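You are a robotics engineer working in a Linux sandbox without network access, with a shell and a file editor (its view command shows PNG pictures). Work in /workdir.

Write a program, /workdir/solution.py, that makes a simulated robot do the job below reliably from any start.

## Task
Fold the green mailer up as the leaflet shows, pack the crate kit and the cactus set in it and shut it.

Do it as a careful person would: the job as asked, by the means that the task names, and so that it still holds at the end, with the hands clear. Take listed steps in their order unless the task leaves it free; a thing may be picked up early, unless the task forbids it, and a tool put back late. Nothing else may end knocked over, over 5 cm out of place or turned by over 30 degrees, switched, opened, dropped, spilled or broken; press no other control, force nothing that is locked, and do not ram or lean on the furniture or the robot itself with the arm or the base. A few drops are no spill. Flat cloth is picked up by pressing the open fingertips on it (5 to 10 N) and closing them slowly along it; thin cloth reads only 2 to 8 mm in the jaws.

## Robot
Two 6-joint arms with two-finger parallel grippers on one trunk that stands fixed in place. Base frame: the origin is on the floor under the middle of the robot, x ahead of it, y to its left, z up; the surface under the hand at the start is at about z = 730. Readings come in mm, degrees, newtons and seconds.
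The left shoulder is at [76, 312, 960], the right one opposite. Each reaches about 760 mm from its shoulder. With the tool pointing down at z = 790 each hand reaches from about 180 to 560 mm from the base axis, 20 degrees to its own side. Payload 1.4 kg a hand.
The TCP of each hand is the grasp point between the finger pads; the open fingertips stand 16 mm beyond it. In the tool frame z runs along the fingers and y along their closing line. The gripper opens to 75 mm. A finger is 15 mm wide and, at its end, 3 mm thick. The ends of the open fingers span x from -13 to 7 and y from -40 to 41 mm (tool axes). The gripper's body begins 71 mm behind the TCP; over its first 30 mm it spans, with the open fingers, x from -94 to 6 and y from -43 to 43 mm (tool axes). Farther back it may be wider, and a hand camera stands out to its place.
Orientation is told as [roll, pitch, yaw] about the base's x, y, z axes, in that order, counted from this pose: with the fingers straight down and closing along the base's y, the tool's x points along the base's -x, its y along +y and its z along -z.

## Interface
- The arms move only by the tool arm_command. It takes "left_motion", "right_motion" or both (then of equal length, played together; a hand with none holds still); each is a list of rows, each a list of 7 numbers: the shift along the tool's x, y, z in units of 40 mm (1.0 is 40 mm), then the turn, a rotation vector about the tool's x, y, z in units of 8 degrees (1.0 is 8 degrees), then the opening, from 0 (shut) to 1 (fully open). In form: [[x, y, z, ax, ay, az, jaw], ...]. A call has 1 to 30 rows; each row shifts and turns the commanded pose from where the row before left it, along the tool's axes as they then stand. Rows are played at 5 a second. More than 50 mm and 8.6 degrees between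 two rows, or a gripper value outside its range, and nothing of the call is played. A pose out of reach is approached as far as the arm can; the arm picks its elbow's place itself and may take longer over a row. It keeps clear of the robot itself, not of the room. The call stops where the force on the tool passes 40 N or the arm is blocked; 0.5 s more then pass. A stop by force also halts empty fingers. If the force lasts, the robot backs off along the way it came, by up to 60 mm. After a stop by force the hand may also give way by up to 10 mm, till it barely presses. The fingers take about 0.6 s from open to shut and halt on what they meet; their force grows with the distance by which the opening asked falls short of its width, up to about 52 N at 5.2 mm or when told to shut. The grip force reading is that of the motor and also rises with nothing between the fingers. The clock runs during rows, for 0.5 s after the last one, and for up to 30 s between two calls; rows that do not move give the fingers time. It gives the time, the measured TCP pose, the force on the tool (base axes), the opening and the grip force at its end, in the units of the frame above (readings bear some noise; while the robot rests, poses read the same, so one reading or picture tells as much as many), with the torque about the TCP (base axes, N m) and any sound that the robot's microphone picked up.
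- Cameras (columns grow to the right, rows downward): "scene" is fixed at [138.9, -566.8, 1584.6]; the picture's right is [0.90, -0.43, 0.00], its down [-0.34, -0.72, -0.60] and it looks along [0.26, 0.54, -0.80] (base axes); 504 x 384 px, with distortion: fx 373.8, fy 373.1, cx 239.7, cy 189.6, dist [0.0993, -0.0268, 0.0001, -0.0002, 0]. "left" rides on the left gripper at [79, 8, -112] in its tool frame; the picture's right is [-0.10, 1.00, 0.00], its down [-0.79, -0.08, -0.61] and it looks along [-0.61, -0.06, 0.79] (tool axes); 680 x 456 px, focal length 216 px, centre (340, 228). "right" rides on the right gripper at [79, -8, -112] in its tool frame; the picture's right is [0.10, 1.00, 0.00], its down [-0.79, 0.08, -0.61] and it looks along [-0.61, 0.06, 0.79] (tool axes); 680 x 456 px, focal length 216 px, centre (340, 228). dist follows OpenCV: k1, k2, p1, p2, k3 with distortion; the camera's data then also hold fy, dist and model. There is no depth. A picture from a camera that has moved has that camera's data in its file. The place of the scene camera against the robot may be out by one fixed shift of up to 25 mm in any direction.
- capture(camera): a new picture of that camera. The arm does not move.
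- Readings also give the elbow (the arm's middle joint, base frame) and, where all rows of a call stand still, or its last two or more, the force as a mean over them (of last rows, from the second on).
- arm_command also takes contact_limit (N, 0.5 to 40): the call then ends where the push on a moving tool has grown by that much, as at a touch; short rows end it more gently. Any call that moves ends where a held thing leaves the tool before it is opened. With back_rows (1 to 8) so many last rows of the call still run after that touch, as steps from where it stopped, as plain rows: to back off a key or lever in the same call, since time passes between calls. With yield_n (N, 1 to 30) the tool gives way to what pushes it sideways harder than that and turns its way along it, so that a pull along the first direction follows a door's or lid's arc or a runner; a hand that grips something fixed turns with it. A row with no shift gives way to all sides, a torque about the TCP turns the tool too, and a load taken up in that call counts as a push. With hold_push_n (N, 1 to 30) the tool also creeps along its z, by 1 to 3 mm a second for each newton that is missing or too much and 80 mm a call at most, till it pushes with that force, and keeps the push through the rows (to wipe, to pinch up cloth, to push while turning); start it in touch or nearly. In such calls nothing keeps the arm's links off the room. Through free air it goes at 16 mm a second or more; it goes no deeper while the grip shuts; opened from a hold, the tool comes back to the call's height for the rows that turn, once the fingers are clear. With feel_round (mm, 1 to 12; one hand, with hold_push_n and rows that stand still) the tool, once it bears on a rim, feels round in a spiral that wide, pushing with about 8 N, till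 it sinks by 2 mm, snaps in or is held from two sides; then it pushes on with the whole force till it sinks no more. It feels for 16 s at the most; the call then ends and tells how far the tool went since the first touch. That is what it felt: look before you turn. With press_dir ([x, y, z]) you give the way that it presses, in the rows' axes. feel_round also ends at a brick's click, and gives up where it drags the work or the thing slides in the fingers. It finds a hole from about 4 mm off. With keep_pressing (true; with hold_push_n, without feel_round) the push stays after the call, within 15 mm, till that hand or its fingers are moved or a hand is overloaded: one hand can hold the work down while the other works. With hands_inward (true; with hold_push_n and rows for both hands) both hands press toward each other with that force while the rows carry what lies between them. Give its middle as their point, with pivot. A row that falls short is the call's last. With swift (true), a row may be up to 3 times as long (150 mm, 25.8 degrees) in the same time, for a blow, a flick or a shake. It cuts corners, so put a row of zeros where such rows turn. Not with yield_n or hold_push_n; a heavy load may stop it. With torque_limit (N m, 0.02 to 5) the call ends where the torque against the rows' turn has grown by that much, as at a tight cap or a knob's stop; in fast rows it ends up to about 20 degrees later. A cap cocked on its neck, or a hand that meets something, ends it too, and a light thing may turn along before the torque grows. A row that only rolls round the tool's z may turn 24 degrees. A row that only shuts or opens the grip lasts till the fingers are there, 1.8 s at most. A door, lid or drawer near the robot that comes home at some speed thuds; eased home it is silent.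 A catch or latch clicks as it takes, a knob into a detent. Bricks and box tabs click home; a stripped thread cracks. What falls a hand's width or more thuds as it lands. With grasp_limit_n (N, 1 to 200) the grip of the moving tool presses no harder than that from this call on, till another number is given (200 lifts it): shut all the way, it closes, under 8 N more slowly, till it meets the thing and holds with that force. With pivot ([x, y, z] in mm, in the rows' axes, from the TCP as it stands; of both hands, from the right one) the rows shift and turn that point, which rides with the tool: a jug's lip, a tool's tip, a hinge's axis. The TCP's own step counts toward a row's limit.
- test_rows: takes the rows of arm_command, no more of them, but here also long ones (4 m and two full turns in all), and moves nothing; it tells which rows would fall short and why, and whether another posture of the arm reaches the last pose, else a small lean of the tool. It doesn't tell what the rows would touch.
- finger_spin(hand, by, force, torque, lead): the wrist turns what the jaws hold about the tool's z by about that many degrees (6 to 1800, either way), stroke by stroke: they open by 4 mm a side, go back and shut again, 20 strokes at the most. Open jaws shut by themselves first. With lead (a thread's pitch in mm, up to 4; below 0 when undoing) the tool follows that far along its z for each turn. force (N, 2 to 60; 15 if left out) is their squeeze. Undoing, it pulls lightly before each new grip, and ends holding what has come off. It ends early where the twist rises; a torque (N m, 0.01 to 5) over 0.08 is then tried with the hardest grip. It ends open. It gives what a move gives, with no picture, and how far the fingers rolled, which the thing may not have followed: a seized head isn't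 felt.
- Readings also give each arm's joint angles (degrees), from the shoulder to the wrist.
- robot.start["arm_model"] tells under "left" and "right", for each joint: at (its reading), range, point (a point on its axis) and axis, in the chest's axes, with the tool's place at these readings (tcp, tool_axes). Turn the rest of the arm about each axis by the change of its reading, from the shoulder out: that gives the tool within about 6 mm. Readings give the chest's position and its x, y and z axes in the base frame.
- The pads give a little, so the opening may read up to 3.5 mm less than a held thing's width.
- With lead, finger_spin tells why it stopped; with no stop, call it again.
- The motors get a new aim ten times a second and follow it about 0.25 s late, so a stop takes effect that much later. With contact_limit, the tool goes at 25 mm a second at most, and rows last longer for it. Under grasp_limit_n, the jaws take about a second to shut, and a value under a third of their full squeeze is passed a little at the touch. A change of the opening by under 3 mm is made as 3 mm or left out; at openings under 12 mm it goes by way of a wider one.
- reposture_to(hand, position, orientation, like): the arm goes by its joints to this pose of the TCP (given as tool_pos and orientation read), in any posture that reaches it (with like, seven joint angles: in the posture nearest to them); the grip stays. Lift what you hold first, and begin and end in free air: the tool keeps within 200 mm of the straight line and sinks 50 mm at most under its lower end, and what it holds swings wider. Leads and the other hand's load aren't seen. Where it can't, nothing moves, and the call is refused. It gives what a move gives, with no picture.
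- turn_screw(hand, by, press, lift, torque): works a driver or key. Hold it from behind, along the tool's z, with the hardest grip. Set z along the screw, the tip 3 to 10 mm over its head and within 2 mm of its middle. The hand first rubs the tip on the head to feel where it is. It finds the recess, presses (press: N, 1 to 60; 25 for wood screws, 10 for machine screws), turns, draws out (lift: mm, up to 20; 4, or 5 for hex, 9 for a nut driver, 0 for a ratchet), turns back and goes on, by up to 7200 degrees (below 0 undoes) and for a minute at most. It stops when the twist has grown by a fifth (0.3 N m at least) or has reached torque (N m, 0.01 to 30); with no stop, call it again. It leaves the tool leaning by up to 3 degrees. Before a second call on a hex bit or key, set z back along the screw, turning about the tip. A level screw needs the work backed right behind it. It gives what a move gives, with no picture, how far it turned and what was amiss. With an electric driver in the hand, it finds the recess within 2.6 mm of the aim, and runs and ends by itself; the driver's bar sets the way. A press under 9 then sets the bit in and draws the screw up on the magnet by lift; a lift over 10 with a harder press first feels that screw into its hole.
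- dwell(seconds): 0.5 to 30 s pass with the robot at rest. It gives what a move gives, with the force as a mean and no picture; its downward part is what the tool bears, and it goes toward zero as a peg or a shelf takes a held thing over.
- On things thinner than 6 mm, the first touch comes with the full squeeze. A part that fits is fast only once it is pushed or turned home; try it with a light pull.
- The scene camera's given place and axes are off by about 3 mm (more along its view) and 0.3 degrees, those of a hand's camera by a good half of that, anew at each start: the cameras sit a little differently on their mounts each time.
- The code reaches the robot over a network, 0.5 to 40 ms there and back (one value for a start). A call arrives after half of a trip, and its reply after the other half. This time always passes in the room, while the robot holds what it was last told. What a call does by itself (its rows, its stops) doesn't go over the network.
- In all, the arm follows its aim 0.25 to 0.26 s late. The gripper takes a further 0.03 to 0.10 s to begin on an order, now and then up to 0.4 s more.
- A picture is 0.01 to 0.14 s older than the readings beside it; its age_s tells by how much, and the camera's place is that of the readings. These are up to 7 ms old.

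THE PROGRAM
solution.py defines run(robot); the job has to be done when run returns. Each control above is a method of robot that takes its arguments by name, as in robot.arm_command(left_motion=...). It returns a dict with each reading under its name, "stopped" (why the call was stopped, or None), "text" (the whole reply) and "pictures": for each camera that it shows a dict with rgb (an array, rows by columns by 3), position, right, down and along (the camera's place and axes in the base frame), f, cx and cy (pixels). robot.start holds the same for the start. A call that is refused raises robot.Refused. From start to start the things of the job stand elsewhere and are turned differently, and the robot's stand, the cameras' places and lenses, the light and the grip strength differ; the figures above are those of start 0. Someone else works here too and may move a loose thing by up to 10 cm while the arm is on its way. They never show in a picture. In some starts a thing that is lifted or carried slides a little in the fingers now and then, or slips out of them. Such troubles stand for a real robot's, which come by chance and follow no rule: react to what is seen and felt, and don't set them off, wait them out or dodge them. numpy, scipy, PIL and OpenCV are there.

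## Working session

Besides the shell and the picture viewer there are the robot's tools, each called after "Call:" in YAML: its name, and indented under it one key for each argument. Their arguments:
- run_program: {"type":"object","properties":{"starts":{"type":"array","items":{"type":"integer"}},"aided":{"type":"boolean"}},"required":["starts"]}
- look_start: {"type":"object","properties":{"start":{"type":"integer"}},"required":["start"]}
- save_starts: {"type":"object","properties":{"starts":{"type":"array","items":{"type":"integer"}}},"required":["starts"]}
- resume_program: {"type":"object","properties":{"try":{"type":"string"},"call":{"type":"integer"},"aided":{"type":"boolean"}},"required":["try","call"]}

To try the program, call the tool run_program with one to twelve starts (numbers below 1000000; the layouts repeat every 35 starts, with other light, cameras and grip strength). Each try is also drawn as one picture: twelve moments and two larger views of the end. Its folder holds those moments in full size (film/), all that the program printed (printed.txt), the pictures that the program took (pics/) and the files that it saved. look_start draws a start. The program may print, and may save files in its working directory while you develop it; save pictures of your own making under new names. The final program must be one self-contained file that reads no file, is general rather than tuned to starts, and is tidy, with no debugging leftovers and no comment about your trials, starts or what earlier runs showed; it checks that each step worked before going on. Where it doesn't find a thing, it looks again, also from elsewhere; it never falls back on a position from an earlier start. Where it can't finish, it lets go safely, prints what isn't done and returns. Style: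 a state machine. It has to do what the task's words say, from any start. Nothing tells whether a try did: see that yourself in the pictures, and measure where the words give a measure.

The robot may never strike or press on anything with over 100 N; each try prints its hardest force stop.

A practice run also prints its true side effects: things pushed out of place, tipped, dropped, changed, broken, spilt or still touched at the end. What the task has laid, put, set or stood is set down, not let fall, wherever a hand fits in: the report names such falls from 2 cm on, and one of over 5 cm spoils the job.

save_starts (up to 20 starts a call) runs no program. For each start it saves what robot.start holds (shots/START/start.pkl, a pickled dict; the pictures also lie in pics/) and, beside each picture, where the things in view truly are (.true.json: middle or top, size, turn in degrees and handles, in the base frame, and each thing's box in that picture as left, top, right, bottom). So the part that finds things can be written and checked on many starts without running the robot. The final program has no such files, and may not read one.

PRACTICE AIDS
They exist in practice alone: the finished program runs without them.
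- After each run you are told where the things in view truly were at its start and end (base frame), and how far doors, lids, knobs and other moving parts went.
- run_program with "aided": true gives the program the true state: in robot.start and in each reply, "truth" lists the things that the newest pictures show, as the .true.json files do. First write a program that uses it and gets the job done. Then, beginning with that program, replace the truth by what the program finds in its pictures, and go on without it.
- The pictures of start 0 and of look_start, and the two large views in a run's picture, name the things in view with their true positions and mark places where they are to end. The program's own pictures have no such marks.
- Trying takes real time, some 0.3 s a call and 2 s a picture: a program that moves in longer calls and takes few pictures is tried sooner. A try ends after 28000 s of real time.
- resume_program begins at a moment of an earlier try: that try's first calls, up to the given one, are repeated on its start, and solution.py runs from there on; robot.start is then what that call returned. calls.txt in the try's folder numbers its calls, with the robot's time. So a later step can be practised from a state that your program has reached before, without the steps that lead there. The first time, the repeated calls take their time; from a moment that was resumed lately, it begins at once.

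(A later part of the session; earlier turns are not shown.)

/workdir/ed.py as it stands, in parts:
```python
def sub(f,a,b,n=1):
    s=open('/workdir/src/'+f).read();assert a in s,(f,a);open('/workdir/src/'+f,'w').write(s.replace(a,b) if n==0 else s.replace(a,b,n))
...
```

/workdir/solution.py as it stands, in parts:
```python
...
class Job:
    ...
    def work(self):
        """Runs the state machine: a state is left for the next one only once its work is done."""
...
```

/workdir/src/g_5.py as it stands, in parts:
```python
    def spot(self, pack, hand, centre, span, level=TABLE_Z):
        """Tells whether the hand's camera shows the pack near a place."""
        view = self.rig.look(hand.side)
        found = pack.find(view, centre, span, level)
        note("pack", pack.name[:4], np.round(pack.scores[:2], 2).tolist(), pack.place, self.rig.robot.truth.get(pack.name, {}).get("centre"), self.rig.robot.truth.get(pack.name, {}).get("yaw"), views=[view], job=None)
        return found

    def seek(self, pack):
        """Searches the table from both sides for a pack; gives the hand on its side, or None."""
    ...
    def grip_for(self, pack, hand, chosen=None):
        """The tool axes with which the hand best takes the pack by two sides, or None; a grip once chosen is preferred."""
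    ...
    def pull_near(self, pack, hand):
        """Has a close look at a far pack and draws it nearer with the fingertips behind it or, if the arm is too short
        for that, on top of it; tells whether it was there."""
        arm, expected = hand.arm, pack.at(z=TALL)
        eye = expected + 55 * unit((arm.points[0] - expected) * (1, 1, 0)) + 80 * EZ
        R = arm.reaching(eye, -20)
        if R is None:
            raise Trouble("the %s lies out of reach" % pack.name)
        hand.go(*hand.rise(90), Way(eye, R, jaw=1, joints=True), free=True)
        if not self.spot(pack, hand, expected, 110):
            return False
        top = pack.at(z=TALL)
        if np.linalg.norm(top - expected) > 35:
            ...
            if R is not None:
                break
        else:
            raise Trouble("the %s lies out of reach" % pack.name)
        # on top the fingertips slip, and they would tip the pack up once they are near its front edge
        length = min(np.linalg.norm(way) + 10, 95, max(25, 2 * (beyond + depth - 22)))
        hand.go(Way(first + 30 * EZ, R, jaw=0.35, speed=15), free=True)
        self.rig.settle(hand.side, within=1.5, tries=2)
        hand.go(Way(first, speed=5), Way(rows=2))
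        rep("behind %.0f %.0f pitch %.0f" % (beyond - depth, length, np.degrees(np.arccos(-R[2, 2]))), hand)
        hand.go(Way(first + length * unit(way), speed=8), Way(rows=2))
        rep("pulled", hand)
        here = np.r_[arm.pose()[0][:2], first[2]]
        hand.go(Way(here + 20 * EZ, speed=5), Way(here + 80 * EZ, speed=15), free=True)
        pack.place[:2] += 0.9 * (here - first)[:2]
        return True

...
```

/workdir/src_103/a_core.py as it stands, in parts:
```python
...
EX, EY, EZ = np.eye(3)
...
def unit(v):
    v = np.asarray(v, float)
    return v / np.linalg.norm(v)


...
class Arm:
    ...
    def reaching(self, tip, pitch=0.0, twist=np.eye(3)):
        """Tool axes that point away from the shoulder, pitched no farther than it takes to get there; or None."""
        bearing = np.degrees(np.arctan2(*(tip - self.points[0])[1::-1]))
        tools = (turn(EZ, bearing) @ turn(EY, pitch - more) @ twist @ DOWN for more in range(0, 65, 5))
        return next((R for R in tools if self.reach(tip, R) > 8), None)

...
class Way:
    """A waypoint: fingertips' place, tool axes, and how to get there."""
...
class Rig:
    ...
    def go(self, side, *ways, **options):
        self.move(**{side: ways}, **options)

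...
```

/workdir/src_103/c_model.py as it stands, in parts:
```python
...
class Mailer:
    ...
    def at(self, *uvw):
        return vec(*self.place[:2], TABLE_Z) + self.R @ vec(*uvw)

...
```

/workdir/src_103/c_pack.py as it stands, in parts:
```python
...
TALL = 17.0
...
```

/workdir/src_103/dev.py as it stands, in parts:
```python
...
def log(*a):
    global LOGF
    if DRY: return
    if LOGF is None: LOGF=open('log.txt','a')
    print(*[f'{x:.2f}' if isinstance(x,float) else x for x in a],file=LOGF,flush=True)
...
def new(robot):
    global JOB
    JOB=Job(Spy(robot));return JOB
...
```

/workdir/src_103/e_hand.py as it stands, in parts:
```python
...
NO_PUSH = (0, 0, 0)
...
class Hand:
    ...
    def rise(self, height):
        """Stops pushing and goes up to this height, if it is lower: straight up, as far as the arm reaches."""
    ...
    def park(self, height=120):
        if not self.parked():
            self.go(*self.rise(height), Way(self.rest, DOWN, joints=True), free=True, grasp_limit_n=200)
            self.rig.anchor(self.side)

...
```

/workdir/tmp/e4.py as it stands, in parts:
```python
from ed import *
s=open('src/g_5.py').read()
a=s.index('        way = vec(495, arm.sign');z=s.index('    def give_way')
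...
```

```bash
cd /workdir && cat > tmp/e1.py <<'EOF'
from ed import *
sub('src/g_5.py','''        arm, expected = hand.arm, pack.at(z=TALL)
        eye''','''        arm, expected, press = hand.arm, pack.at(z=TALL), 6.0
        eye''')
sub('src/g_5.py','''        hand.go(Way(first, speed=5), Way(rows=2))
''','''        hand.go(Way(first, speed=5), Way(push=(0, 0, -press), rows=3))
''')
sub('src/g_5.py','''        hand.go(Way(first + length * unit(way), speed=8), Way(rows=2))
''','''        hand.go(Way(first + length * unit(way), push=press * (0.3 * unit(way) - EZ), speed=8), Way(rows=2))
''')
sub('src/g_5.py','''        hand.go(Way(here + 20 * EZ, speed=5), Way(here + 80 * EZ, speed=15), free=True)
''','''        hand.go(Way(here, push=NO_PUSH, rows=3), Way(here + 20 * EZ, speed=5), Way(here + 80 * EZ, speed=15), free=True)
''')
EOF
PYTHONPATH=. python3 tmp/e1.py
cat > src/x8.py <<'EOF'
@guard
def run(robot):
    j=new(robot);j.work(0,3)
    for pack in j.packs:
        hand=j.seek(pack)
        for k in range(6):
            if pack.place[0]<560: break
            if not j.pull_near(pack,hand): log('LOST');break
            eye=pack.at(z=TALL)+55*unit((hand.arm.points[0]-pack.at())*(1,1,0))+80*EZ
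            hand.go(*hand.rise(90),Way(eye,hand.arm.reaching(eye,-20),jaw=1,joints=True),free=True);j.spot(pack,hand,pack.at(),110)
        log('grip',j.grip_for(pack,hand) is not None);hand.park()
EOF
grep -n "class Way" -A22 src/a_core.py; grep -n "def go" -A75 src/a_core.py | head -130; ./b.sh x8.py
```

```text
273:class Way:
274-    """A waypoint: fingertips' place, tool axes, and how to get there."""
275-
276-    def __init__(self, tip=None, R=None, jaw=None, push=None, speed=30.0, rows=1, joints=False):
277-        self.tip, self.R, self.jaw, self.push = tip, R, jaw, push
278-        self.speed, self.rows, self.joints = speed, rows, joints
279-
280-
281-# ---------------------------------------------------------------- both arms
282-class Rig:
283-    """Plays waypoints on both arms."""
284-
285-    def __init__(self, robot):
286-        self.robot = robot
287-        self.reply = robot.start
288-        self.arm = {side: Arm(robot.start, side) for side in HANDS}
289-        self.clicks = 0
290-        self.scene_mend = None
291-        self.still = True
292-
293-    def plan(self, arm, ways):
294-        """Joint angles, push and opening for each row of a list of waypoints."""
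295-        steps = []
376:    def go(self, side, *ways, **options):
377-        self.move(**{side: ways}, **options)
378-
379-    def settle(self, *sides, within=0.8, tries=3):
380-        """In free air: corrects until the fingertips are where they were aimed."""
381-        for _ in range(tries):
382-            off = [s for s in sides if np.linalg.norm(self.arm[s].pose()[0] - self.arm[s].aim()[0]) > within]
383-            if not off:
384-                return
385-            self.send({s: [self.arm[s].mend_row()] for s in off})
386-
387-    def anchor(self, side):
388-        """Gives the commanded pose outright, since rows only tell its changes and their errors add up."""
389-        place, R = self.arm[side].cmd
390-        with suppress(self.robot.Refused):
391-            self.take_in(self.robot.reposture_to(hand=side, position=place.tolist(), orientation=to_rpy(R).tolist(),
392-                                                 like=self.reply[side + "_joint angles"]))
393-
394-    def halt(self, side):
395-        """Lets an arm stay where it is, without pushing."""
396-        self.arm[side].sync()
397-        self.anchor(side)
398-
399-    def wait(self, seconds):
400-        self.take_in(self.robot.dwell(seconds=seconds))
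401-        self.still = True
402-
403-    def picture(self, name):
404-        return self.robot.capture(camera=name)["pictures"][name]
405-
406-    def look(self, name):
407-        if name in HANDS and not self.still:  # an arm swings on for a moment, which its readings do not show
408-            self.wait(1.2)
409-        return View(name, self.picture(name), self.arm, self.scene_mend)Traceback (most recent call last):
  File "/workdir/tmp/e1.py", line 2, in <module>
    sub('src/g_5.py','''        arm, expected = hand.arm, pack.at(z=TALL)
    ~~~^^^^^^^^^^^^^^^^^^^^^^^^^^^^^^^^^^^^^^^^^^^^^^^^^^^^^^^^^^^^^^^^^^
            eye''','''        arm, expected, press = hand.arm, pack.at(z=TALL), 6.0
            ^^^^^^^^^^^^^^^^^^^^^^^^^^^^^^^^^^^^^^^^^^^^^^^^^^^^^^^^^^^^^^^^^^^^^^^
            eye''')
            ^^^^^^^
  File "/workdir/ed.py", line 2, in sub
    s=open('/workdir/src/'+f).read();assert a in s,(f,a);open('/workdir/src/'+f,'w').write(s.replace(a,b) if n==0 else s.replace(a,b,n))
      ~~~~^^^^^^^^^^^^^^^^^^^
FileNotFoundError: [Errno 2] No such file or directory: '/workdir/src/src/g_5.py'
```

```bash
cd /workdir && sed -i "s#'src/g_5.py'#'g_5.py'#" tmp/e1.py && PYTHONPATH=. python3 tmp/e1.py && ./b.sh x8.py && sed -n 46,84p src/g_5.py; sed -n 293,375p src/a_core.py
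```

```text
    def pull_near(self, pack, hand):
        """Has a close look at a far pack and draws it nearer with the fingertips behind it or, if the arm is too short
        for that, on top of it; tells whether it was there."""
        arm, expected, press = hand.arm, pack.at(z=TALL), 6.0
        eye = expected + 55 * unit((arm.points[0] - expected) * (1, 1, 0)) + 80 * EZ
        R = arm.reaching(eye, -20)
        if R is None:
            raise Trouble("the %s lies out of reach" % pack.name)
        hand.go(*hand.rise(90), Way(eye, R, jaw=1, joints=True), free=True)
        if not self.spot(pack, hand, expected, 110):
            return False
        top = pack.at(z=TALL)
        if np.linalg.norm(top - expected) > 35:
            return True
        way = vec(505, arm.sign * np.clip(abs(top[1]), NEAREST_Y, 260), top[2]) - top
        depth = np.abs(unit(way) @ turn(EZ, pack.place[2]))[:2] @ pack.half
        for beyond in np.arange(depth + 14, -6, -6):
            first = pack.at(z=TALL / 2 + 1) - beyond * unit(way)
            R = arm.reaching(first, -25)
            if R is not None:
                break
        else:
            raise Trouble("the %s lies out of reach" % pack.name)
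        # on top the fingertips slip, and they would tip the pack up once they are near its front edge
        length = min(np.linalg.norm(way) + 10, 95, max(25, 2 * (beyond + depth - 22)))
        hand.go(Way(first + 30 * EZ, R, jaw=0.35, speed=15), free=True)
        self.rig.settle(hand.side, within=1.5, tries=2)
        hand.go(Way(first, speed=5), Way(push=(0, 0, -press), rows=3))
        rep("behind %.0f %.0f pitch %.0f" % (beyond - depth, length, np.degrees(np.arccos(-R[2, 2]))), hand)
        hand.go(Way(first + length * unit(way), push=press * (0.3 * unit(way) - EZ), speed=8), Way(rows=2))
        rep("pulled", hand)
        here = np.r_[arm.pose()[0][:2], first[2]]
        hand.go(Way(here, push=NO_PUSH, rows=3), Way(here + 20 * EZ, speed=5), Way(here + 80 * EZ, speed=15), free=True)
        pack.place[:2] += 0.9 * (here - first)[:2]
        return True

    def give_way(self, pack, hand):
        """Keeps the standing mailer so far to the side of a pack that the hand has room."""
        s = hand.arm.sign
    def plan(self, arm, ways):
        """Joint angles, push and opening for each row of a list of waypoints."""
        steps = []
        q, push, jaw = arm.q_aim, arm.push, arm.jaw
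        tip, R = arm.aim()
        for way in ways:
            tip1 = tip if way.tip is None else np.asarray(way.tip, float)
            R1 = R if way.R is None else way.R
            push1 = push if way.push is None else np.r_[way.push, 0.0][:4]
            jaw1 = jaw if way.jaw is None else way.jaw
            spin = logm(R.T @ R1)
            n = max(way.rows, np.linalg.norm(tip1 - tip) / way.speed,
                    np.degrees(np.linalg.norm(spin)) / min(7.0, way.speed * 0.6))
            q_from, q_to = q, arm.solve(tip1, R1) if way.joints else None
            if way.joints:
                if arm.margin(q_to) < 1:
                    raise Trouble("the %s hand cannot reach %s" % (arm.side, np.round(tip1)))
                poses = [arm.fk(q + (q_to - q) * k / 8) for k in range(9)]
                n = max([n] + [8 * max(np.linalg.norm(b[0] - a[0]) / way.speed,
                                       np.degrees(np.linalg.norm(logm(a[1].T @ b[1]))) / 7)
                               for a, b in zip(poses, poses[1:])])
            n = int(np.ceil(n - 1e-6))
            for k in range(1, n + 1):
                s = k / n
                if way.joints:
                    q = q_from + (q_to - q_from) * s
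                elif way.tip is not None or way.R is not None:
                    q = arm.solve(tip + (tip1 - tip) * s, R @ rotv(spin * s), q)
                    if arm.margin(q) < 0.5:
                        raise Trouble("the %s hand cannot reach %s" % (arm.side, np.round(tip1)))
                steps.append((q, push + (push1 - push) * s, jaw + (jaw1 - jaw) * s))
            tip, R, push, jaw = tip1, R1, push1, jaw1
        return steps

    def take_in(self, reply):
        self.reply, self.still = reply, False
        self.clicks += reply["text"].count("click")
        for arm in self.arm.values():
            arm.read(reply)

    def send(self, rows, carrying=False, **options):
        """Plays rows and tells how many were done: fewer if the fingers lost touch or a pose was just missed."""
        self.take_in(self.robot.arm_command(**{side + "_motion": r for side, r in rows.items()}, **options))
        stop, text = self.reply["stopped"], self.reply["text"]
        short = re.search(r"row (\d+):[^)]*short by ([\d.]+) mm and ([\d.]+)", text)
        if not stop and not short:
            return max(len(r) for r in rows.values())
        if not stop:
            for side in HANDS:
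                (self.halt if side in rows else self.anchor)(side)
            if max(float(short[2]), float(short[3])) > 7:
                raise Trouble("a pose is out of reach")
            return int(short[1])
        for arm in self.arm.values():  # a stop resets the commanded poses of both arms
            arm.cmd = arm.read_pose
        for side in rows:
            self.arm[side].sync()
        if carrying or "left the tool" not in stop:
            raise Trouble("a move was cut short: " + stop)
        for side in set(HANDS) - set(rows):
            self.send({side: [self.arm[side].row_to(self.arm[side].q_cmd) for _ in range(3)]})
        return int(re.search(r"stopped in row (\d+)", text + "stopped in row 1")[1]) - 1

    def move(self, left=(), right=(), free=False, **options):
        """Plays the waypoints; `free` says that the hands end in free air, `carrying` that a thing must stay in them."""
        plans = {side: self.plan(self.arm[side], ways) for side, ways in zip(HANDS, (left, right)) if ways}
        first, total, stops = 0, max(len(p) for p in plans.values()), 0
        while first < total:
            count = min(30, total - first)
            rows = {}
            for side, steps in plans.items():
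                arm = self.arm[side]
                if first < len(steps):
                    part = [arm.row(*step) for step in steps[first:first + count]]
                    rows[side] = part + [[0.0] * 6 + [arm.jaw]] * (count - len(part))
            done = self.send(rows, **options)
            first, stops = first + done, stops + (done < count)
            if stops > 10:
                raise Trouble("a move keeps being cut short")
        if free:
            for side in plans:
                self.arm[side].learn_lag()
```

Call:
run_program:
  starts: [290,325,342,324,346,317,319,335]
  aided: true

```text
start 290: the program ran to its end; ended at 238 s after 136 calls; force stops 0; side effects: none; picture: runs/105_start290/film.png
truly, at the start (base frame, mm): green mailer middle [444.0, -80.0, 731.0], turned -71.0 degrees; crate kit middle [647.0, 142.0, 738.0], turned -100.0 degrees; green mailer inside top [447.0, -79.0, 733.0], turned -71.0 degrees; cactus set middle [683.0, -336.0, 738.0], turned -42.0 degrees; stair tread middle [371.0, -720.0, 772.0], turned -180.0 degrees; glazed roof panel middle [218.0, -710.0, 738.0], turned 180.0 degrees; stair tread middle [468.0, -720.0, 772.0], turned -180.0 degrees; stair tread middle [371.0, -812.0, 772.0], turned -180.0 degrees; stair tread middle [468.0, -812.0, 772.0], turned -180.0 degrees; green mailer left inner wall middle [386.0, 86.0, 731.0], turned to -0.0 degrees (shut 90.0, open 0.0); green mailer right inner wall middle [501.0, -247.0, 731.0], turned to -0.0 degrees (shut 90.0, open 0.0); green mailer right front ear middle [405.0, -201.0, 731.0], turned to -0.0 degrees (shut 90.0, open 0.0)
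truly, at the end (base frame, mm): green mailer middle [388.0, -14.0, 732.0], turned -92.0 degrees; crate kit middle [693.0, 90.0, 738.0], turned -108.0 degrees; green mailer inside top [392.0, -15.0, 733.0], turned -92.0 degrees; cactus set middle [497.0, -269.0, 738.0], turned -43.0 degrees; green mailer right inner wall middle [381.0, -191.0, 732.0], turned to 0.0 degrees (shut 90.0, open 0.0); green mailer left inner wall middle [395.0, 162.0, 732.0], turned to -0.0 degrees (shut 90.0, open 0.0); green mailer right wall top middle [382.0, -159.0, 732.0], turned to -0.0 degrees (shut 90.0, open 0.0); green mailer left wall top middle [394.0, 130.0, 732.0], turned to 0.1 degrees (shut 90.0, open 0.0); green mailer right front ear middle [308.0, -112.0, 732.0], turned to 0.2 degrees (shut 90.0, open 0.0); green mailer left front ear middle [316.0, 90.0, 732.0], turned to 0.0 degrees (shut 90.0, open 0.0); green mailer right outer wall middle [383.0, -127.0, 732.0], turned to 0.2 degrees (shut 90.0, open 0.0); green mailer left outer wall middle [393.0, 98.0, 732.0], turned to 0.1 degrees (shut 90.0, open 0.0); glazed roof panel middle [218.0, -710.0, 738.0], turned 180.0 degrees; green mailer right back ear middle [460.0, -118.0, 732.0], turned to 0.3 degrees (shut 90.0, open 0.0); green mailer left back ear middle [468.0, 83.0, 732.0], turned to 0.3 degrees (shut 90.0, open 0.0); stair tread middle [371.0, -720.0, 772.0], turned -180.0 degrees
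truly, parts that move: green mailer left inner wall turns from 90 (shut) to 0 (open) degrees: -0 at the start, -0 to -0 on the way, -0 at the end; green mailer right inner wall turns from 90 (shut) to 0 (open) degrees: -0 at the start, -0 to -0 on the way, 0 at the end; green mailer right front ear turns from 90 (shut) to 0 (open) degrees: -0 at the start, -0 to 0.2 on the way, 0.2 at the end; green mailer right wall top turns from 90 (shut) to 0 (open) degrees: -0 at the start, -0 to -0 on the way, -0 at the end; green mailer right outer wall turns from 90 (shut) to 0 (open) degrees: -0 at the start, -0 to 0.2 on the way, 0.2 at the end; green mailer front wall turns from 90 (shut) to 0 (open) degrees: 0 at the start, 0 to 0.1 on the way, 0.1 at the end; green mailer left wall top turns from 90 (shut) to 0 (open) degrees: -0 at the start, -0 to 0.2 on the way, 0.1 at the end; green mailer right back ear turns from 90 (shut) to 0 (open) degrees: 0 at the start, 0 to 0.3 on the way, 0.3 at the end
The mailer is packed and shut.

start 325: the program ran to its end; ended at 258 s after 149 calls; force stops 0; side effects: none; picture: runs/105_start325/film.png
truly, at the start (base frame, mm): green mailer middle [444.0, -80.0, 731.0], turned -71.0 degrees; crate kit middle [647.0, 142.0, 738.0], turned -100.0 degrees; green mailer inside top [447.0, -79.0, 733.0], turned -71.0 degrees; cactus set middle [683.0, -336.0, 738.0], turned -42.0 degrees; green mailer right front ear middle [405.0, -201.0, 731.0], turned to -0.0 degrees (shut 90.0, open 0.0); green mailer front wall middle [371.0, -106.0, 731.0], turned to 0.0 degrees (shut 90.0, open 0.0); green mailer right outer wall middle [480.0, -187.0, 731.0], turned to -0.0 degrees (shut 90.0, open 0.0); green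 mailer right wall top middle [491.0, -217.0, 731.0], turned to -0.0 degrees (shut 90.0, open 0.0); green mailer right inner wall middle [501.0, -247.0, 731.0], turned to -0.0 degrees (shut 90.0, open 0.0); green mailer left front ear middle [339.0, -10.0, 731.0], turned to -0.0 degrees (shut 90.0, open 0.0); green mailer right back ear middle [548.0, -151.0, 731.0], turned to 0.0 degrees (shut 90.0, open 0.0); green mailer back wall middle [517.0, -55.0, 731.0], turned to -0.0 degrees (shut 90.0, open 0.0); green mailer left outer wall middle [407.0, 26.0, 731.0], turned to -0.0 degrees (shut 90.0, open 0.0); green mailer left wall top middle [396.0, 57.0, 731.0], turned to -0.0 degrees (shut 90.0, open 0.0); green mailer left back ear middle [482.0, 40.0, 731.0], turned to 0.0 degrees (shut 90.0, open 0.0); green mailer right lid wing middle [619.0, -118.0, 731.0], turned to 0.0 degrees (shut 90.0, open 0.0)
truly, at the end (base frame, mm): green mailer middle [386.0, -13.0, 732.0], turned -93.0 degrees; crate kit middle [508.0, 161.0, 738.0], turned -104.0 degrees; green mailer inside top [390.0, -13.0, 733.0], turned -93.0 degrees; cactus set middle [509.0, -268.0, 738.0], turned -48.0 degrees; green mailer right inner wall middle [377.0, -189.0, 732.0], turned to 0.0 degrees (shut 90.0, open 0.0); green mailer left inner wall middle [394.0, 163.0, 732.0], turned to -0.0 degrees (shut 90.0, open 0.0); green mailer right wall top middle [379.0, -158.0, 732.0], turned to -0.0 degrees (shut 90.0, open 0.0); green mailer left wall top middle [392.0, 132.0, 732.0], turned to 0.1 degrees (shut 90.0, open 0.0); green mailer left front ear middle [314.0, 91.0, 732.0], turned to 0.0 degrees (shut 90.0, open 0.0); green mailer right front ear middle [305.0, -110.0, 732.0],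 turned to 0.2 degrees (shut 90.0, open 0.0); green mailer right outer wall middle [380.0, -125.0, 732.0], turned to 0.2 degrees (shut 90.0, open 0.0); green mailer left outer wall middle [391.0, 99.0, 732.0], turned to 0.0 degrees (shut 90.0, open 0.0); glazed roof panel middle [218.0, -710.0, 738.0], turned 180.0 degrees; green mailer right back ear middle [457.0, -117.0, 732.0], turned to 0.0 degrees (shut 90.0, open 0.0); green mailer left back ear middle [466.0, 84.0, 732.0], turned to 0.3 degrees (shut 90.0, open 0.0); stair tread middle [371.0, -720.0, 772.0], turned -180.0 degrees
truly, parts that move: green mailer right front ear turns from 90 (shut) to 0 (open) degrees: -0 at the start, -0 to 0.2 on the way, 0.2 at the end; green mailer front wall turns from 90 (shut) to 0 (open) degrees: 0 at the start, 0 to 0.3 on the way, 0.3 at the end; green mailer right outer wall turns from 90 (shut) to 0 (open) degrees: -0 at the start, -0 to 0.2 on the way, 0.2 at the end; green mailer right wall top turns from 90 (shut) to 0 (open) degrees: -0 at the start, -0.1 to -0 on the way, -0 at the end; green mailer right inner wall turns from 90 (shut) to 0 (open) degrees: -0 at the start, -0 to 0.1 on the way, 0 at the end; green mailer left front ear turns from 90 (shut) to 0 (open) degrees: -0 at the start, -0 to -0 on the way, 0 at the end; green mailer right back ear turns from 90 (shut) to 0 (open) degrees: 0 at the start, 0 to 0 on the way, 0 at the end; green mailer back wall turns from 90 (shut) to 0 (open) degrees: -0 at the start, -0 to -0 on the way, 0 at the end
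The mailer is packed and shut.

start 342: the program ran to its end; ended at 323 s after 187 calls; force stops 1, the hardest at 40 N; side effects: none; picture: runs/105_start342/film.png
truly, at the start (base frame, mm): green mailer middle [484.0, -73.0, 731.0], turned -99.0 degrees; crate kit middle [679.0, 102.0, 738.0], turned -72.0 degrees; green mailer inside top [488.0, -74.0, 733.0], turned -99.0 degrees; cactus set middle [666.0, -272.0, 738.0], turned 115.0 degrees; glazed roof panel middle [218.0, -660.0, 738.0], turned 180.0 degrees; stair tread middle [371.0, -670.0, 772.0], turned -180.0 degrees; stair tread middle [468.0, -670.0, 772.0], turned -180.0 degrees; stair tread middle [371.0, -762.0, 772.0], turned -180.0 degrees; green mailer right inner wall middle [456.0, -247.0, 731.0], turned to -0.0 degrees (shut 90.0, open 0.0); green mailer right wall top middle [461.0, -216.0, 731.0], turned to -0.0 degrees (shut 90.0, open 0.0); newel post middle [570.0, -642.0, 769.0], turned 180.0 degrees; stair tread middle [468.0, -762.0, 772.0], turned -180.0 degrees; green mailer right front ear middle [393.0, -161.0, 731.0], turned to -0.0 degrees (shut 90.0, open 0.0); green mailer right outer wall middle [466.0, -184.0, 731.0], turned to -0.0 degrees (shut 90.0, open 0.0)
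truly, at the end (base frame, mm): green mailer middle [351.0, -21.0, 732.0], turned -79.0 degrees; crate kit middle [504.0, 173.0, 738.0], turned -55.0 degrees; green mailer inside top [355.0, -20.0, 733.0], turned -79.0 degrees; cactus set middle [573.0, -266.0, 738.0], turned 117.0 degrees; green mailer right inner wall middle [383.0, -194.0, 732.0], turned to -0.0 degrees (shut 90.0, open 0.0); green mailer right wall top middle [378.0, -163.0, 732.0], turned to 0.1 degrees (shut 90.0, open 0.0); green mailer left inner wall middle [318.0, 153.0, 731.0], turned to -0.0 degrees (shut 90.0, open 0.0); green mailer right front ear middle [295.0, -134.0, 732.0], turned to 0.0 degrees (shut 90.0, open 0.0); green mailer right outer wall middle [372.0, -131.0, 732.0], turned to -0.0 degrees (shut 90.0, open 0.0); green mailer left wall top middle [324.0, 122.0, 732.0], turned to -0.0 degrees (shut 90.0, open 0.0); glazed roof panel middle [218.0, -660.0, 738.0], turned 180.0 degrees; stair tread middle [371.0, -670.0, 772.0], turned -180.0 degrees; green mailer left outer wall middle [330.0, 90.0, 732.0], turned to 0.0 degrees (shut 90.0, open 0.0); green mailer right back ear middle [444.0, -106.0, 732.0], turned to 0.0 degrees (shut 90.0, open 0.0); green mailer left front ear middle [258.0, 65.0, 732.0], turned to 0.1 degrees (shut 90.0, open 0.0); green mailer left back ear middle [407.0, 93.0, 732.0], turned to 0.0 degrees (shut 90.0, open 0.0)
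truly, parts that move: green mailer right inner wall turns from 90 (shut) to 0 (open) degrees: -0 at the start, -0 to -0 on the way, -0 at the end; green mailer right wall top turns from 90 (shut) to 0 (open) degrees: -0 at the start, -0 to 0.2 on the way, 0.1 at the end; green mailer right front ear turns from 90 (shut) to 0 (open) degrees: -0 at the start, -0 to -0 on the way, 0 at the end; green mailer right outer wall turns from 90 (shut) to 0 (open) degrees: -0 at the start, -0 to 0.1 on the way, -0 at the end; green mailer right back ear turns from 90 (shut) to 0 (open) degrees: 0 at the start, 0 to 0 on the way, 0 at the end; green mailer front wall turns from 90 (shut) to 0 (open) degrees: 0 at the start, 0 to 0.3 on the way, 0.3 at the end; green mailer left inner wall turns from 90 (shut) to 0 (open) degrees: -0 at the start, -0 to -0 on the way, -0 at the end; green mailer left front ear turns from 90 (shut) to 0 (open) degrees: -0 at the start, -0 to 0.1 on the way, 0.1 at the end
At 143 s, trying to slide the blank into place: a move was cut short: stopped in row 13 (right hand): the force on the tool passed its limit at 40 N (the readings are from after the stop); the commanded pose is now the measured one.
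The mailer is packed and shut.

start 324: the program ran to its end; ended at 232 s after 128 calls; force stops 0; side effects: none; picture: runs/105_start324/film.png
truly, at the start (base frame, mm): green mailer middle [449.0, -135.0, 731.0], turned -58.0 degrees; crate kit middle [593.0, 117.0, 738.0], turned -174.0 degrees; green mailer inside top [453.0, -132.0, 733.0], turned -58.0 degrees; cactus set middle [641.0, -234.0, 738.0], turned -157.0 degrees; green mailer front wall middle [384.0, -175.0, 731.0], turned to 0.0 degrees (shut 90.0, open 0.0); green mailer right front ear middle [438.0, -260.0, 731.0], turned to -0.0 degrees (shut 90.0, open 0.0); green mailer left front ear middle [332.0, -89.0, 731.0], turned to -0.0 degrees (shut 90.0, open 0.0); green mailer right outer wall middle [509.0, -230.0, 731.0], turned to -0.0 degrees (shut 90.0, open 0.0); green mailer right wall top middle [526.0, -258.0, 731.0], turned to -0.0 degrees (shut 90.0, open 0.0); green mailer left outer wall middle [390.0, -39.0, 731.0], turned to -0.0 degrees (shut 90.0, open 0.0); green mailer right inner wall middle [542.0, -285.0, 731.0], turned to -0.0 degrees (shut 90.0, open 0.0); green mailer left wall top middle [373.0, -11.0, 731.0], turned to -0.0 degrees (shut 90.0, open 0.0); green mailer back wall middle [515.0, -94.0, 731.0], turned to -0.0 degrees (shut 90.0, open 0.0); green mailer right back ear middle [567.0, -180.0, 731.0], turned to 0.0 degrees (shut 90.0, open 0.0); green mailer left inner wall middle [357.0, 15.0, 731.0], turned to -0.0 degrees (shut 90.0, open 0.0); green mailer left back ear middle [461.0, -9.0, 731.0], turned to 0.0 degrees (shut 90.0, open 0.0)
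truly, at the end (base frame, mm): green mailer middle [383.0, 0.0, 732.0], turned -89.0 degrees; crate kit middle [514.0, 174.0, 738.0], turned -160.0 degrees; green mailer inside top [387.0, 0.0, 733.0], turned -89.0 degrees; cactus set middle [549.0, -245.0, 738.0], turned -142.0 degrees; green mailer right inner wall middle [386.0, -176.0, 732.0], turned to 0.0 degrees (shut 90.0, open 0.0); green mailer left inner wall middle [381.0, 177.0, 732.0], turned to -0.0 degrees (shut 90.0, open 0.0); green mailer right wall top middle [386.0, -144.0, 732.0], turned to -0.1 degrees (shut 90.0, open 0.0); green mailer left wall top middle [381.0, 145.0, 732.0], turned to 0.0 degrees (shut 90.0, open 0.0); green mailer right front ear middle [309.0, -102.0, 732.0], turned to 0.0 degrees (shut 90.0, open 0.0); green mailer left front ear middle [306.0, 100.0, 732.0], turned to 0.0 degrees (shut 90.0, open 0.0); green mailer right outer wall middle [385.0, -112.0, 732.0], turned to 0.1 degrees (shut 90.0, open 0.0); stair tread middle [321.0, -670.0, 772.0], turned -180.0 degrees; green mailer left outer wall middle [382.0, 113.0, 732.0], turned to 0.2 degrees (shut 90.0, open 0.0); glazed roof panel middle [168.0, -660.0, 738.0], turned 180.0 degrees; stair tread middle [418.0, -670.0, 772.0], turned -180.0 degrees; green mailer right back ear middle [461.0, -99.0, 732.0], turned to 0.0 degrees (shut 90.0, open 0.0)
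truly, parts that move: green mailer front wall turns from 90 (shut) to 0 (open) degrees: 0 at the start, 0 to 0.1 on the way, 0.1 at the end; green mailer right front ear turns from 90 (shut) to 0 (open) degrees: -0 at the start, -0 to -0 on the way, 0 at the end; green mailer left front ear turns from 90 (shut) to 0 (open) degrees: -0 at the start, -0 to -0 on the way, 0 at the end; green mailer right outer wall turns from 90 (shut) to 0 (open) degrees: -0 at the start, -0 to 0.1 on the way, 0.1 at the end; green mailer right wall top turns from 90 (shut) to 0 (open) degrees: -0 at the start, -0.1 to -0 on the way, -0.1 at the end; green mailer left outer wall turns from 90 (shut) to 0 (open) degrees: -0 at the start, -0 to 0.2 on the way, 0.2 at the end; green mailer right inner wall turns from 90 (shut) to 0 (open) degrees: -0 at the start, -0 to -0 on the way, 0 at the end; green mailer left wall top turns from 90 (shut) to 0 (open) degrees: -0 at the start, -0 to -0 on the way, 0 at the end
The mailer is packed and shut.

start 346: the program ran to its end; ended at 320 s after 184 calls; force stops 0; side effects: none; picture: runs/105_start346/film.png
truly, at the start (base frame, mm): green mailer middle [473.0, 62.0, 731.0], turned -75.0 degrees; crate kit middle [626.0, 297.0, 738.0], turned 90.0 degrees; green mailer inside top [477.0, 63.0, 733.0], turned -75.0 degrees; cactus set middle [695.0, -102.0, 738.0], turned 46.0 degrees; green mailer right front ear middle [425.0, -55.0, 731.0], turned to -0.0 degrees (shut 90.0, open 0.0); green mailer left inner wall middle [427.0, 233.0, 731.0], turned to -0.0 degrees (shut 90.0, open 0.0); green mailer left wall top middle [436.0, 202.0, 731.0], turned to -0.0 degrees (shut 90.0, open 0.0); green mailer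 front wall middle [398.0, 43.0, 731.0], turned to 0.0 degrees (shut 90.0, open 0.0); green mailer left front ear middle [373.0, 140.0, 731.0], turned to -0.0 degrees (shut 90.0, open 0.0); green mailer left outer wall middle [444.0, 171.0, 731.0], turned to -0.0 degrees (shut 90.0, open 0.0); green mailer right outer wall middle [502.0, -46.0, 731.0], turned to -0.0 degrees (shut 90.0, open 0.0); green mailer right wall top middle [510.0, -78.0, 731.0], turned to -0.0 degrees (shut 90.0, open 0.0); green mailer right inner wall middle [518.0, -108.0, 731.0], turned to -0.0 degrees (shut 90.0, open 0.0); green mailer left back ear middle [520.0, 179.0, 731.0], turned to 0.0 degrees (shut 90.0, open 0.0); green mailer right back ear middle [572.0, -16.0, 731.0], turned to 0.0 degrees (shut 90.0, open 0.0); green mailer left lid wing middle [597.0, 191.0, 731.0], turned to 0.0 degrees (shut 90.0, open 0.0)
truly, at the end (base frame, mm): green mailer middle [398.0, 0.0, 731.0], turned -89.0 degrees; crate kit middle [535.0, 280.0, 738.0], turned 91.0 degrees; green mailer inside top [402.0, 0.0, 733.0], turned -89.0 degrees; cactus set middle [700.0, -100.0, 738.0], turned 47.0 degrees; glazed roof panel middle [218.0, -510.0, 738.0], turned 180.0 degrees; stair tread middle [371.0, -520.0, 772.0], turned -180.0 degrees; stair tread middle [468.0, -520.0, 772.0], turned -180.0 degrees; green mailer right inner wall middle [403.0, -176.0, 732.0], turned to 0.0 degrees (shut 90.0, open 0.0); green mailer left inner wall middle [394.0, 176.0, 732.0], turned to -0.0 degrees (shut 90.0, open 0.0); stair tread middle [371.0, -612.0, 772.0], turned -180.0 degrees; green mailer right wall top middle [402.0, -145.0, 732.0], turned to -0.0 degrees (shut 90.0, open 0.0); green mailer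 left wall top middle [395.0, 145.0, 732.0], turned to 0.1 degrees (shut 90.0, open 0.0); green mailer right front ear middle [325.0, -102.0, 732.0], turned to 0.0 degrees (shut 90.0, open 0.0); green mailer left front ear middle [320.0, 99.0, 732.0], turned to 0.0 degrees (shut 90.0, open 0.0); stair tread middle [468.0, -612.0, 772.0], turned -180.0 degrees; green mailer right outer wall middle [401.0, -112.0, 732.0], turned to 0.0 degrees (shut 90.0, open 0.0)
truly, parts that move: green mailer right front ear turns from 90 (shut) to 0 (open) degrees: -0 at the start, -0 to -0 on the way, 0 at the end; green mailer left inner wall turns from 90 (shut) to 0 (open) degrees: -0 at the start, -0 to -0 on the way, -0 at the end; green mailer left wall top turns from 90 (shut) to 0 (open) degrees: -0 at the start, -0 to 0.2 on the way, 0.1 at the end; green mailer front wall turns from 90 (shut) to 0 (open) degrees: 0 at the start, 0 to 0.2 on the way, 0.2 at the end; green mailer left front ear turns from 90 (shut) to 0 (open) degrees: -0 at the start, -0 to -0 on the way, 0 at the end; green mailer left outer wall turns from 90 (shut) to 0 (open) degrees: -0 at the start, -0 to 0.2 on the way, 0 at the end; green mailer right outer wall turns from 90 (shut) to 0 (open) degrees: -0 at the start, -0 to 0.2 on the way, 0 at the end; green mailer right wall top turns from 90 (shut) to 0 (open) degrees: -0 at the start, -0 to 0.1 on the way, -0 at the end
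The mailer is packed and shut.

start 317: the program ran to its end; ended at 226 s after 131 calls; force stops 0; side effects: none; picture: runs/105_start317/film.png
truly, at the start (base frame, mm): green mailer middle [443.0, 26.0, 731.0], turned -115.0 degrees; crate kit middle [622.0, 243.0, 738.0], turned 77.0 degrees; green mailer inside top [446.0, 24.0, 733.0], turned -115.0 degrees; cactus set middle [684.0, -174.0, 738.0], turned -35.0 degrees; glazed roof panel middle [218.0, -560.0, 738.0], turned 180.0 degrees; stair tread middle [371.0, -570.0, 772.0], turned -180.0 degrees; stair tread middle [468.0, -570.0, 772.0], turned -180.0 degrees; stair tread middle [371.0, -662.0, 772.0], turned -180.0 degrees; stair tread middle [468.0, -662.0, 772.0], turned -180.0 degrees; newel post middle [570.0, -542.0, 769.0], turned 180.0 degrees; green mailer right inner wall middle [367.0, -133.0, 731.0], turned to -0.0 degrees (shut 90.0, open 0.0); green mailer left front ear middle [417.0, 150.0, 731.0], turned to -0.0 degrees (shut 90.0, open 0.0); pole sleeve middle [620.0, -542.0, 763.0], turned 180.0 degrees; green mailer right wall top middle [381.0, -105.0, 731.0], turned to -0.0 degrees (shut 90.0, open 0.0)
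truly, at the end (base frame, mm): green mailer middle [382.0, 4.0, 731.0], turned -91.0 degrees; crate kit middle [530.0, 250.0, 738.0], turned 78.0 degrees; green mailer inside top [386.0, 4.0, 733.0], turned -91.0 degrees; cactus set middle [506.0, -191.0, 738.0], turned -42.0 degrees; glazed roof panel middle [218.0, -560.0, 738.0], turned 180.0 degrees; stair tread middle [371.0, -570.0, 772.0], turned -180.0 degrees; green mailer right inner wall middle [379.0, -172.0, 732.0], turned to -0.0 degrees (shut 90.0, open 0.0); green mailer left inner wall middle [386.0, 180.0, 732.0], turned to 0.0 degrees (shut 90.0, open 0.0); stair tread middle [468.0, -570.0, 772.0], turned -180.0 degrees; green mailer left wall top middle [385.0, 149.0, 732.0], turned to -0.1 degrees (shut 90.0, open 0.0); green mailer right wall top middle [379.0, -141.0, 732.0], turned to 0.1 degrees (shut 90.0, open 0.0); green mailer left front ear middle [309.0, 107.0, 732.0], turned to 0.2 degrees (shut 90.0, open 0.0); green mailer right front ear middle [304.0, -95.0, 732.0], turned to 0.2 degrees (shut 90.0, open 0.0); green mailer left outer wall middle [385.0, 117.0, 732.0], turned to 0.2 degrees (shut 90.0, open 0.0); stair tread middle [371.0, -662.0, 772.0], turned -180.0 degrees; green mailer right outer wall middle [380.0, -108.0, 732.0], turned to 0.0 degrees (shut 90.0, open 0.0)
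truly, parts that move: green mailer right inner wall turns from 90 (shut) to 0 (open) degrees: -0 at the start, -0 to -0 on the way, -0 at the end; green mailer left front ear turns from 90 (shut) to 0 (open) degrees: -0 at the start, -0 to 0.2 on the way, 0.2 at the end; green mailer right wall top turns from 90 (shut) to 0 (open) degrees: -0 at the start, -0 to 0.1 on the way, 0.1 at the end; green mailer left inner wall turns from 90 (shut) to 0 (open) degrees: -0 at the start, -0 to 0.1 on the way, 0 at the end; green mailer left wall top turns from 90 (shut) to 0 (open) degrees: -0 at the start, -0.1 to -0 on the way, -0.1 at the end; green mailer right outer wall turns from 90 (shut) to 0 (open) degrees: -0 at the start, -0 to 0.2 on the way, 0 at the end; green mailer left outer wall turns from 90 (shut) to 0 (open) degrees: -0 at the start, -0 to 0.2 on the way, 0.2 at the end; green mailer front wall turns from 90 (shut) to 0 (open) degrees: 0 at the start, 0 to 0.2 on the way, 0.2 at the end
The mailer is packed and shut.

start 319: the program ran to its end; ended at 246 s after 136 calls; force stops 0; side effects: none; picture: runs/105_start319/film.png
truly, at the start (base frame, mm): green mailer middle [452.0, -44.0, 731.0], turned -61.0 degrees; crate kit middle [653.0, 164.0, 738.0], turned 130.0 degrees; green mailer inside top [455.0, -42.0, 733.0], turned -61.0 degrees; cactus set middle [657.0, -172.0, 738.0], turned 145.0 degrees; green mailer right front ear middle [434.0, -169.0, 731.0], turned to -0.0 degrees (shut 90.0, open 0.0); green mailer front wall middle [384.0, -81.0, 731.0], turned to 0.0 degrees (shut 90.0, open 0.0); green mailer right outer wall middle [506.0, -142.0, 731.0], turned to -0.0 degrees (shut 90.0, open 0.0);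 green mailer right wall top middle [522.0, -170.0, 731.0], turned to -0.0 degrees (shut 90.0, open 0.0); green mailer right inner wall middle [537.0, -198.0, 731.0], turned to -0.0 degrees (shut 90.0, open 0.0); green mailer left front ear middle [336.0, 8.0, 731.0], turned to -0.0 degrees (shut 90.0, open 0.0); green mailer right back ear middle [567.0, -95.0, 731.0], turned to 0.0 degrees (shut 90.0, open 0.0); green mailer left outer wall middle [397.0, 55.0, 731.0], turned to -0.0 degrees (shut 90.0, open 0.0); green mailer back wall middle [520.0, -6.0, 731.0], turned to -0.0 degrees (shut 90.0, open 0.0); green mailer left wall top middle [381.0, 83.0, 731.0], turned to -0.0 degrees (shut 90.0, open 0.0); green mailer left back ear middle [469.0, 81.0, 731.0], turned to 0.0 degrees (shut 90.0, open 0.0); green mailer left inner wall middle [366.0, 110.0, 731.0], turned to -0.0 degrees (shut 90.0, open 0.0)
truly, at the end (base frame, mm): green mailer middle [385.0, -2.0, 731.0], turned -88.0 degrees; crate kit middle [559.0, 165.0, 738.0], turned 126.0 degrees; green mailer inside top [389.0, -2.0, 733.0], turned -88.0 degrees; cactus set middle [515.0, -191.0, 738.0], turned 141.0 degrees; green mailer right inner wall middle [390.0, -179.0, 732.0], turned to -0.0 degrees (shut 90.0, open 0.0); green mailer left inner wall middle [379.0, 174.0, 732.0], turned to -0.0 degrees (shut 90.0, open 0.0); green mailer right wall top middle [389.0, -147.0, 732.0], turned to -0.1 degrees (shut 90.0, open 0.0); green mailer left wall top middle [380.0, 142.0, 732.0], turned to 0.1 degrees (shut 90.0, open 0.0); green mailer right front ear middle [312.0, -106.0, 732.0], turned to 0.4 degrees (shut 90.0, open 0.0); green mailer right outer wall middle [388.0, -115.0, 732.0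], turned to 0.1 degrees (shut 90.0, open 0.0); glazed roof panel middle [218.0, -660.0, 738.0], turned 180.0 degrees; green mailer left front ear middle [306.0, 96.0, 732.0], turned to 0.0 degrees (shut 90.0, open 0.0); green mailer left outer wall middle [381.0, 110.0, 732.0], turned to 0.0 degrees (shut 90.0, open 0.0); stair tread middle [371.0, -670.0, 772.0], turned -180.0 degrees; green mailer right back ear middle [464.0, -101.0, 732.0], turned to 0.0 degrees (shut 90.0, open 0.0); stair tread middle [468.0, -670.0, 772.0], turned -180.0 degrees
truly, parts that move: green mailer right front ear turns from 90 (shut) to 0 (open) degrees: -0 at the start, -0 to 0.4 on the way, 0.4 at the end; green mailer front wall turns from 90 (shut) to 0 (open) degrees: 0 at the start, 0 to 0.2 on the way, 0.1 at the end; green mailer right outer wall turns from 90 (shut) to 0 (open) degrees: -0 at the start, -0 to 0.1 on the way, 0.1 at the end; green mailer right wall top turns from 90 (shut) to 0 (open) degrees: -0 at the start, -0.1 to -0 on the way, -0.1 at the end; green mailer right inner wall turns from 90 (shut) to 0 (open) degrees: -0 at the start, -0 to -0 on the way, -0 at the end; green mailer left front ear turns from 90 (shut) to 0 (open) degrees: -0 at the start, -0 to -0 on the way, 0 at the end; green mailer right back ear turns from 90 (shut) to 0 (open) degrees: 0 at the start, 0 to 0 on the way, 0 at the end; green mailer left outer wall turns from 90 (shut) to 0 (open) degrees: -0 at the start, -0 to 0.2 on the way, 0 at the end
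The mailer is packed and shut.

start 335: the program ran to its end; ended at 209 s after 118 calls; force stops 0; side effects: none; picture: runs/105_start335/film.png
truly, at the start (base frame, mm): green mailer middle [442.0, 99.0, 731.0], turned -106.0 degrees; crate kit middle [644.0, 243.0, 738.0], turned 33.0 degrees; green mailer inside top [446.0, 97.0, 733.0], turned -106.0 degrees; cactus set middle [553.0, -125.0, 738.0], turned -32.0 degrees; stair tread middle [371.0, -570.0, 772.0], turned -180.0 degrees; stair tread middle [468.0, -570.0, 772.0], turned -180.0 degrees; green mailer left front ear middle [398.0, 217.0, 731.0], turned to -0.0 degrees (shut 90.0, open 0.0); glazed roof panel middle [218.0, -560.0, 738.0], turned 180.0 degrees; stair tread middle [371.0, -662.0, 772.0], turned -180.0 degrees; green mailer left wall top middle [483.0, 237.0, 731.0], turned to -0.0 degrees (shut 90.0, open 0.0); newel post middle [570.0, -542.0, 769.0], turned 180.0 degrees; green mailer left outer wall middle [474.0, 206.0, 731.0], turned to -0.0 degrees (shut 90.0, open 0.0); green mailer left inner wall middle [492.0, 268.0, 731.0], turned to -0.0 degrees (shut 90.0, open 0.0); green mailer front wall middle [368.0, 120.0, 731.0], turned to 0.0 degrees (shut 90.0, open 0.0); stair tread middle [468.0, -662.0, 772.0], turned -180.0 degrees; pole sleeve middle [620.0, -542.0, 763.0], turned 180.0 degrees
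truly, at the end (base frame, mm): green mailer middle [392.0, 27.0, 732.0], turned -86.0 degrees; crate kit middle [490.0, 240.0, 738.0], turned 40.0 degrees; green mailer inside top [396.0, 27.0, 733.0], turned -86.0 degrees; cactus set middle [552.0, -135.0, 738.0], turned -19.0 degrees; stair tread middle [371.0, -570.0, 772.0], turned -180.0 degrees; glazed roof panel middle [218.0, -560.0, 738.0], turned 180.0 degrees; green mailer left inner wall middle [380.0, 203.0, 732.0], turned to 0.0 degrees (shut 90.0, open 0.0); green mailer right inner wall middle [403.0, -149.0, 732.0], turned to -0.0 degrees (shut 90.0, open 0.0); stair tread middle [468.0, -570.0, 772.0], turned -180.0 degrees; green mailer left wall top middle [382.0, 172.0, 732.0], turned to -0.0 degrees (shut 90.0, open 0.0); green mailer right wall top middle [401.0, -117.0, 732.0], turned to 0.1 degrees (shut 90.0, open 0.0); green mailer left front ear middle [309.0, 123.0, 732.0], turned to 0.2 degrees (shut 90.0, open 0.0); green mailer right front ear middle [323.0, -79.0, 732.0], turned to 0.0 degrees (shut 90.0, open 0.0); green mailer left outer wall middle [384.0, 139.0, 732.0], turned to 0.0 degrees (shut 90.0, open 0.0); green mailer right outer wall middle [399.0, -85.0, 732.0], turned to 0.2 degrees (shut 90.0, open 0.0); stair tread middle [371.0, -662.0, 772.0], turned -180.0 degrees
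truly, parts that move: green mailer left front ear turns from 90 (shut) to 0 (open) degrees: -0 at the start, -0 to 0.2 on the way, 0.2 at the end; green mailer left wall top turns from 90 (shut) to 0 (open) degrees: -0 at the start, -0.1 to 0.1 on the way, -0 at the end; green mailer left outer wall turns from 90 (shut) to 0 (open) degrees: -0 at the start, -0 to 0.2 on the way, 0 at the end; green mailer left inner wall turns from 90 (shut) to 0 (open) degrees: -0 at the start, -0 to 0.1 on the way, 0 at the end; green mailer front wall turns from 90 (shut) to 0 (open) degrees: 0 at the start, 0 to 0.2 on the way, 0.2 at the end; green mailer right inner wall turns from 90 (shut) to 0 (open) degrees: -0 at the start, -0 to -0 on the way, -0 at the end; green mailer left back ear turns from 90 (shut) to 0 (open) degrees: 0 at the start, 0 to 0.1 on the way, 0.1 at the end; green mailer back wall turns from 90 (shut) to 0 (open) degrees: -0 at the start, -0 to 0.1 on the way, 0 at the end
The mailer is packed and shut.
```

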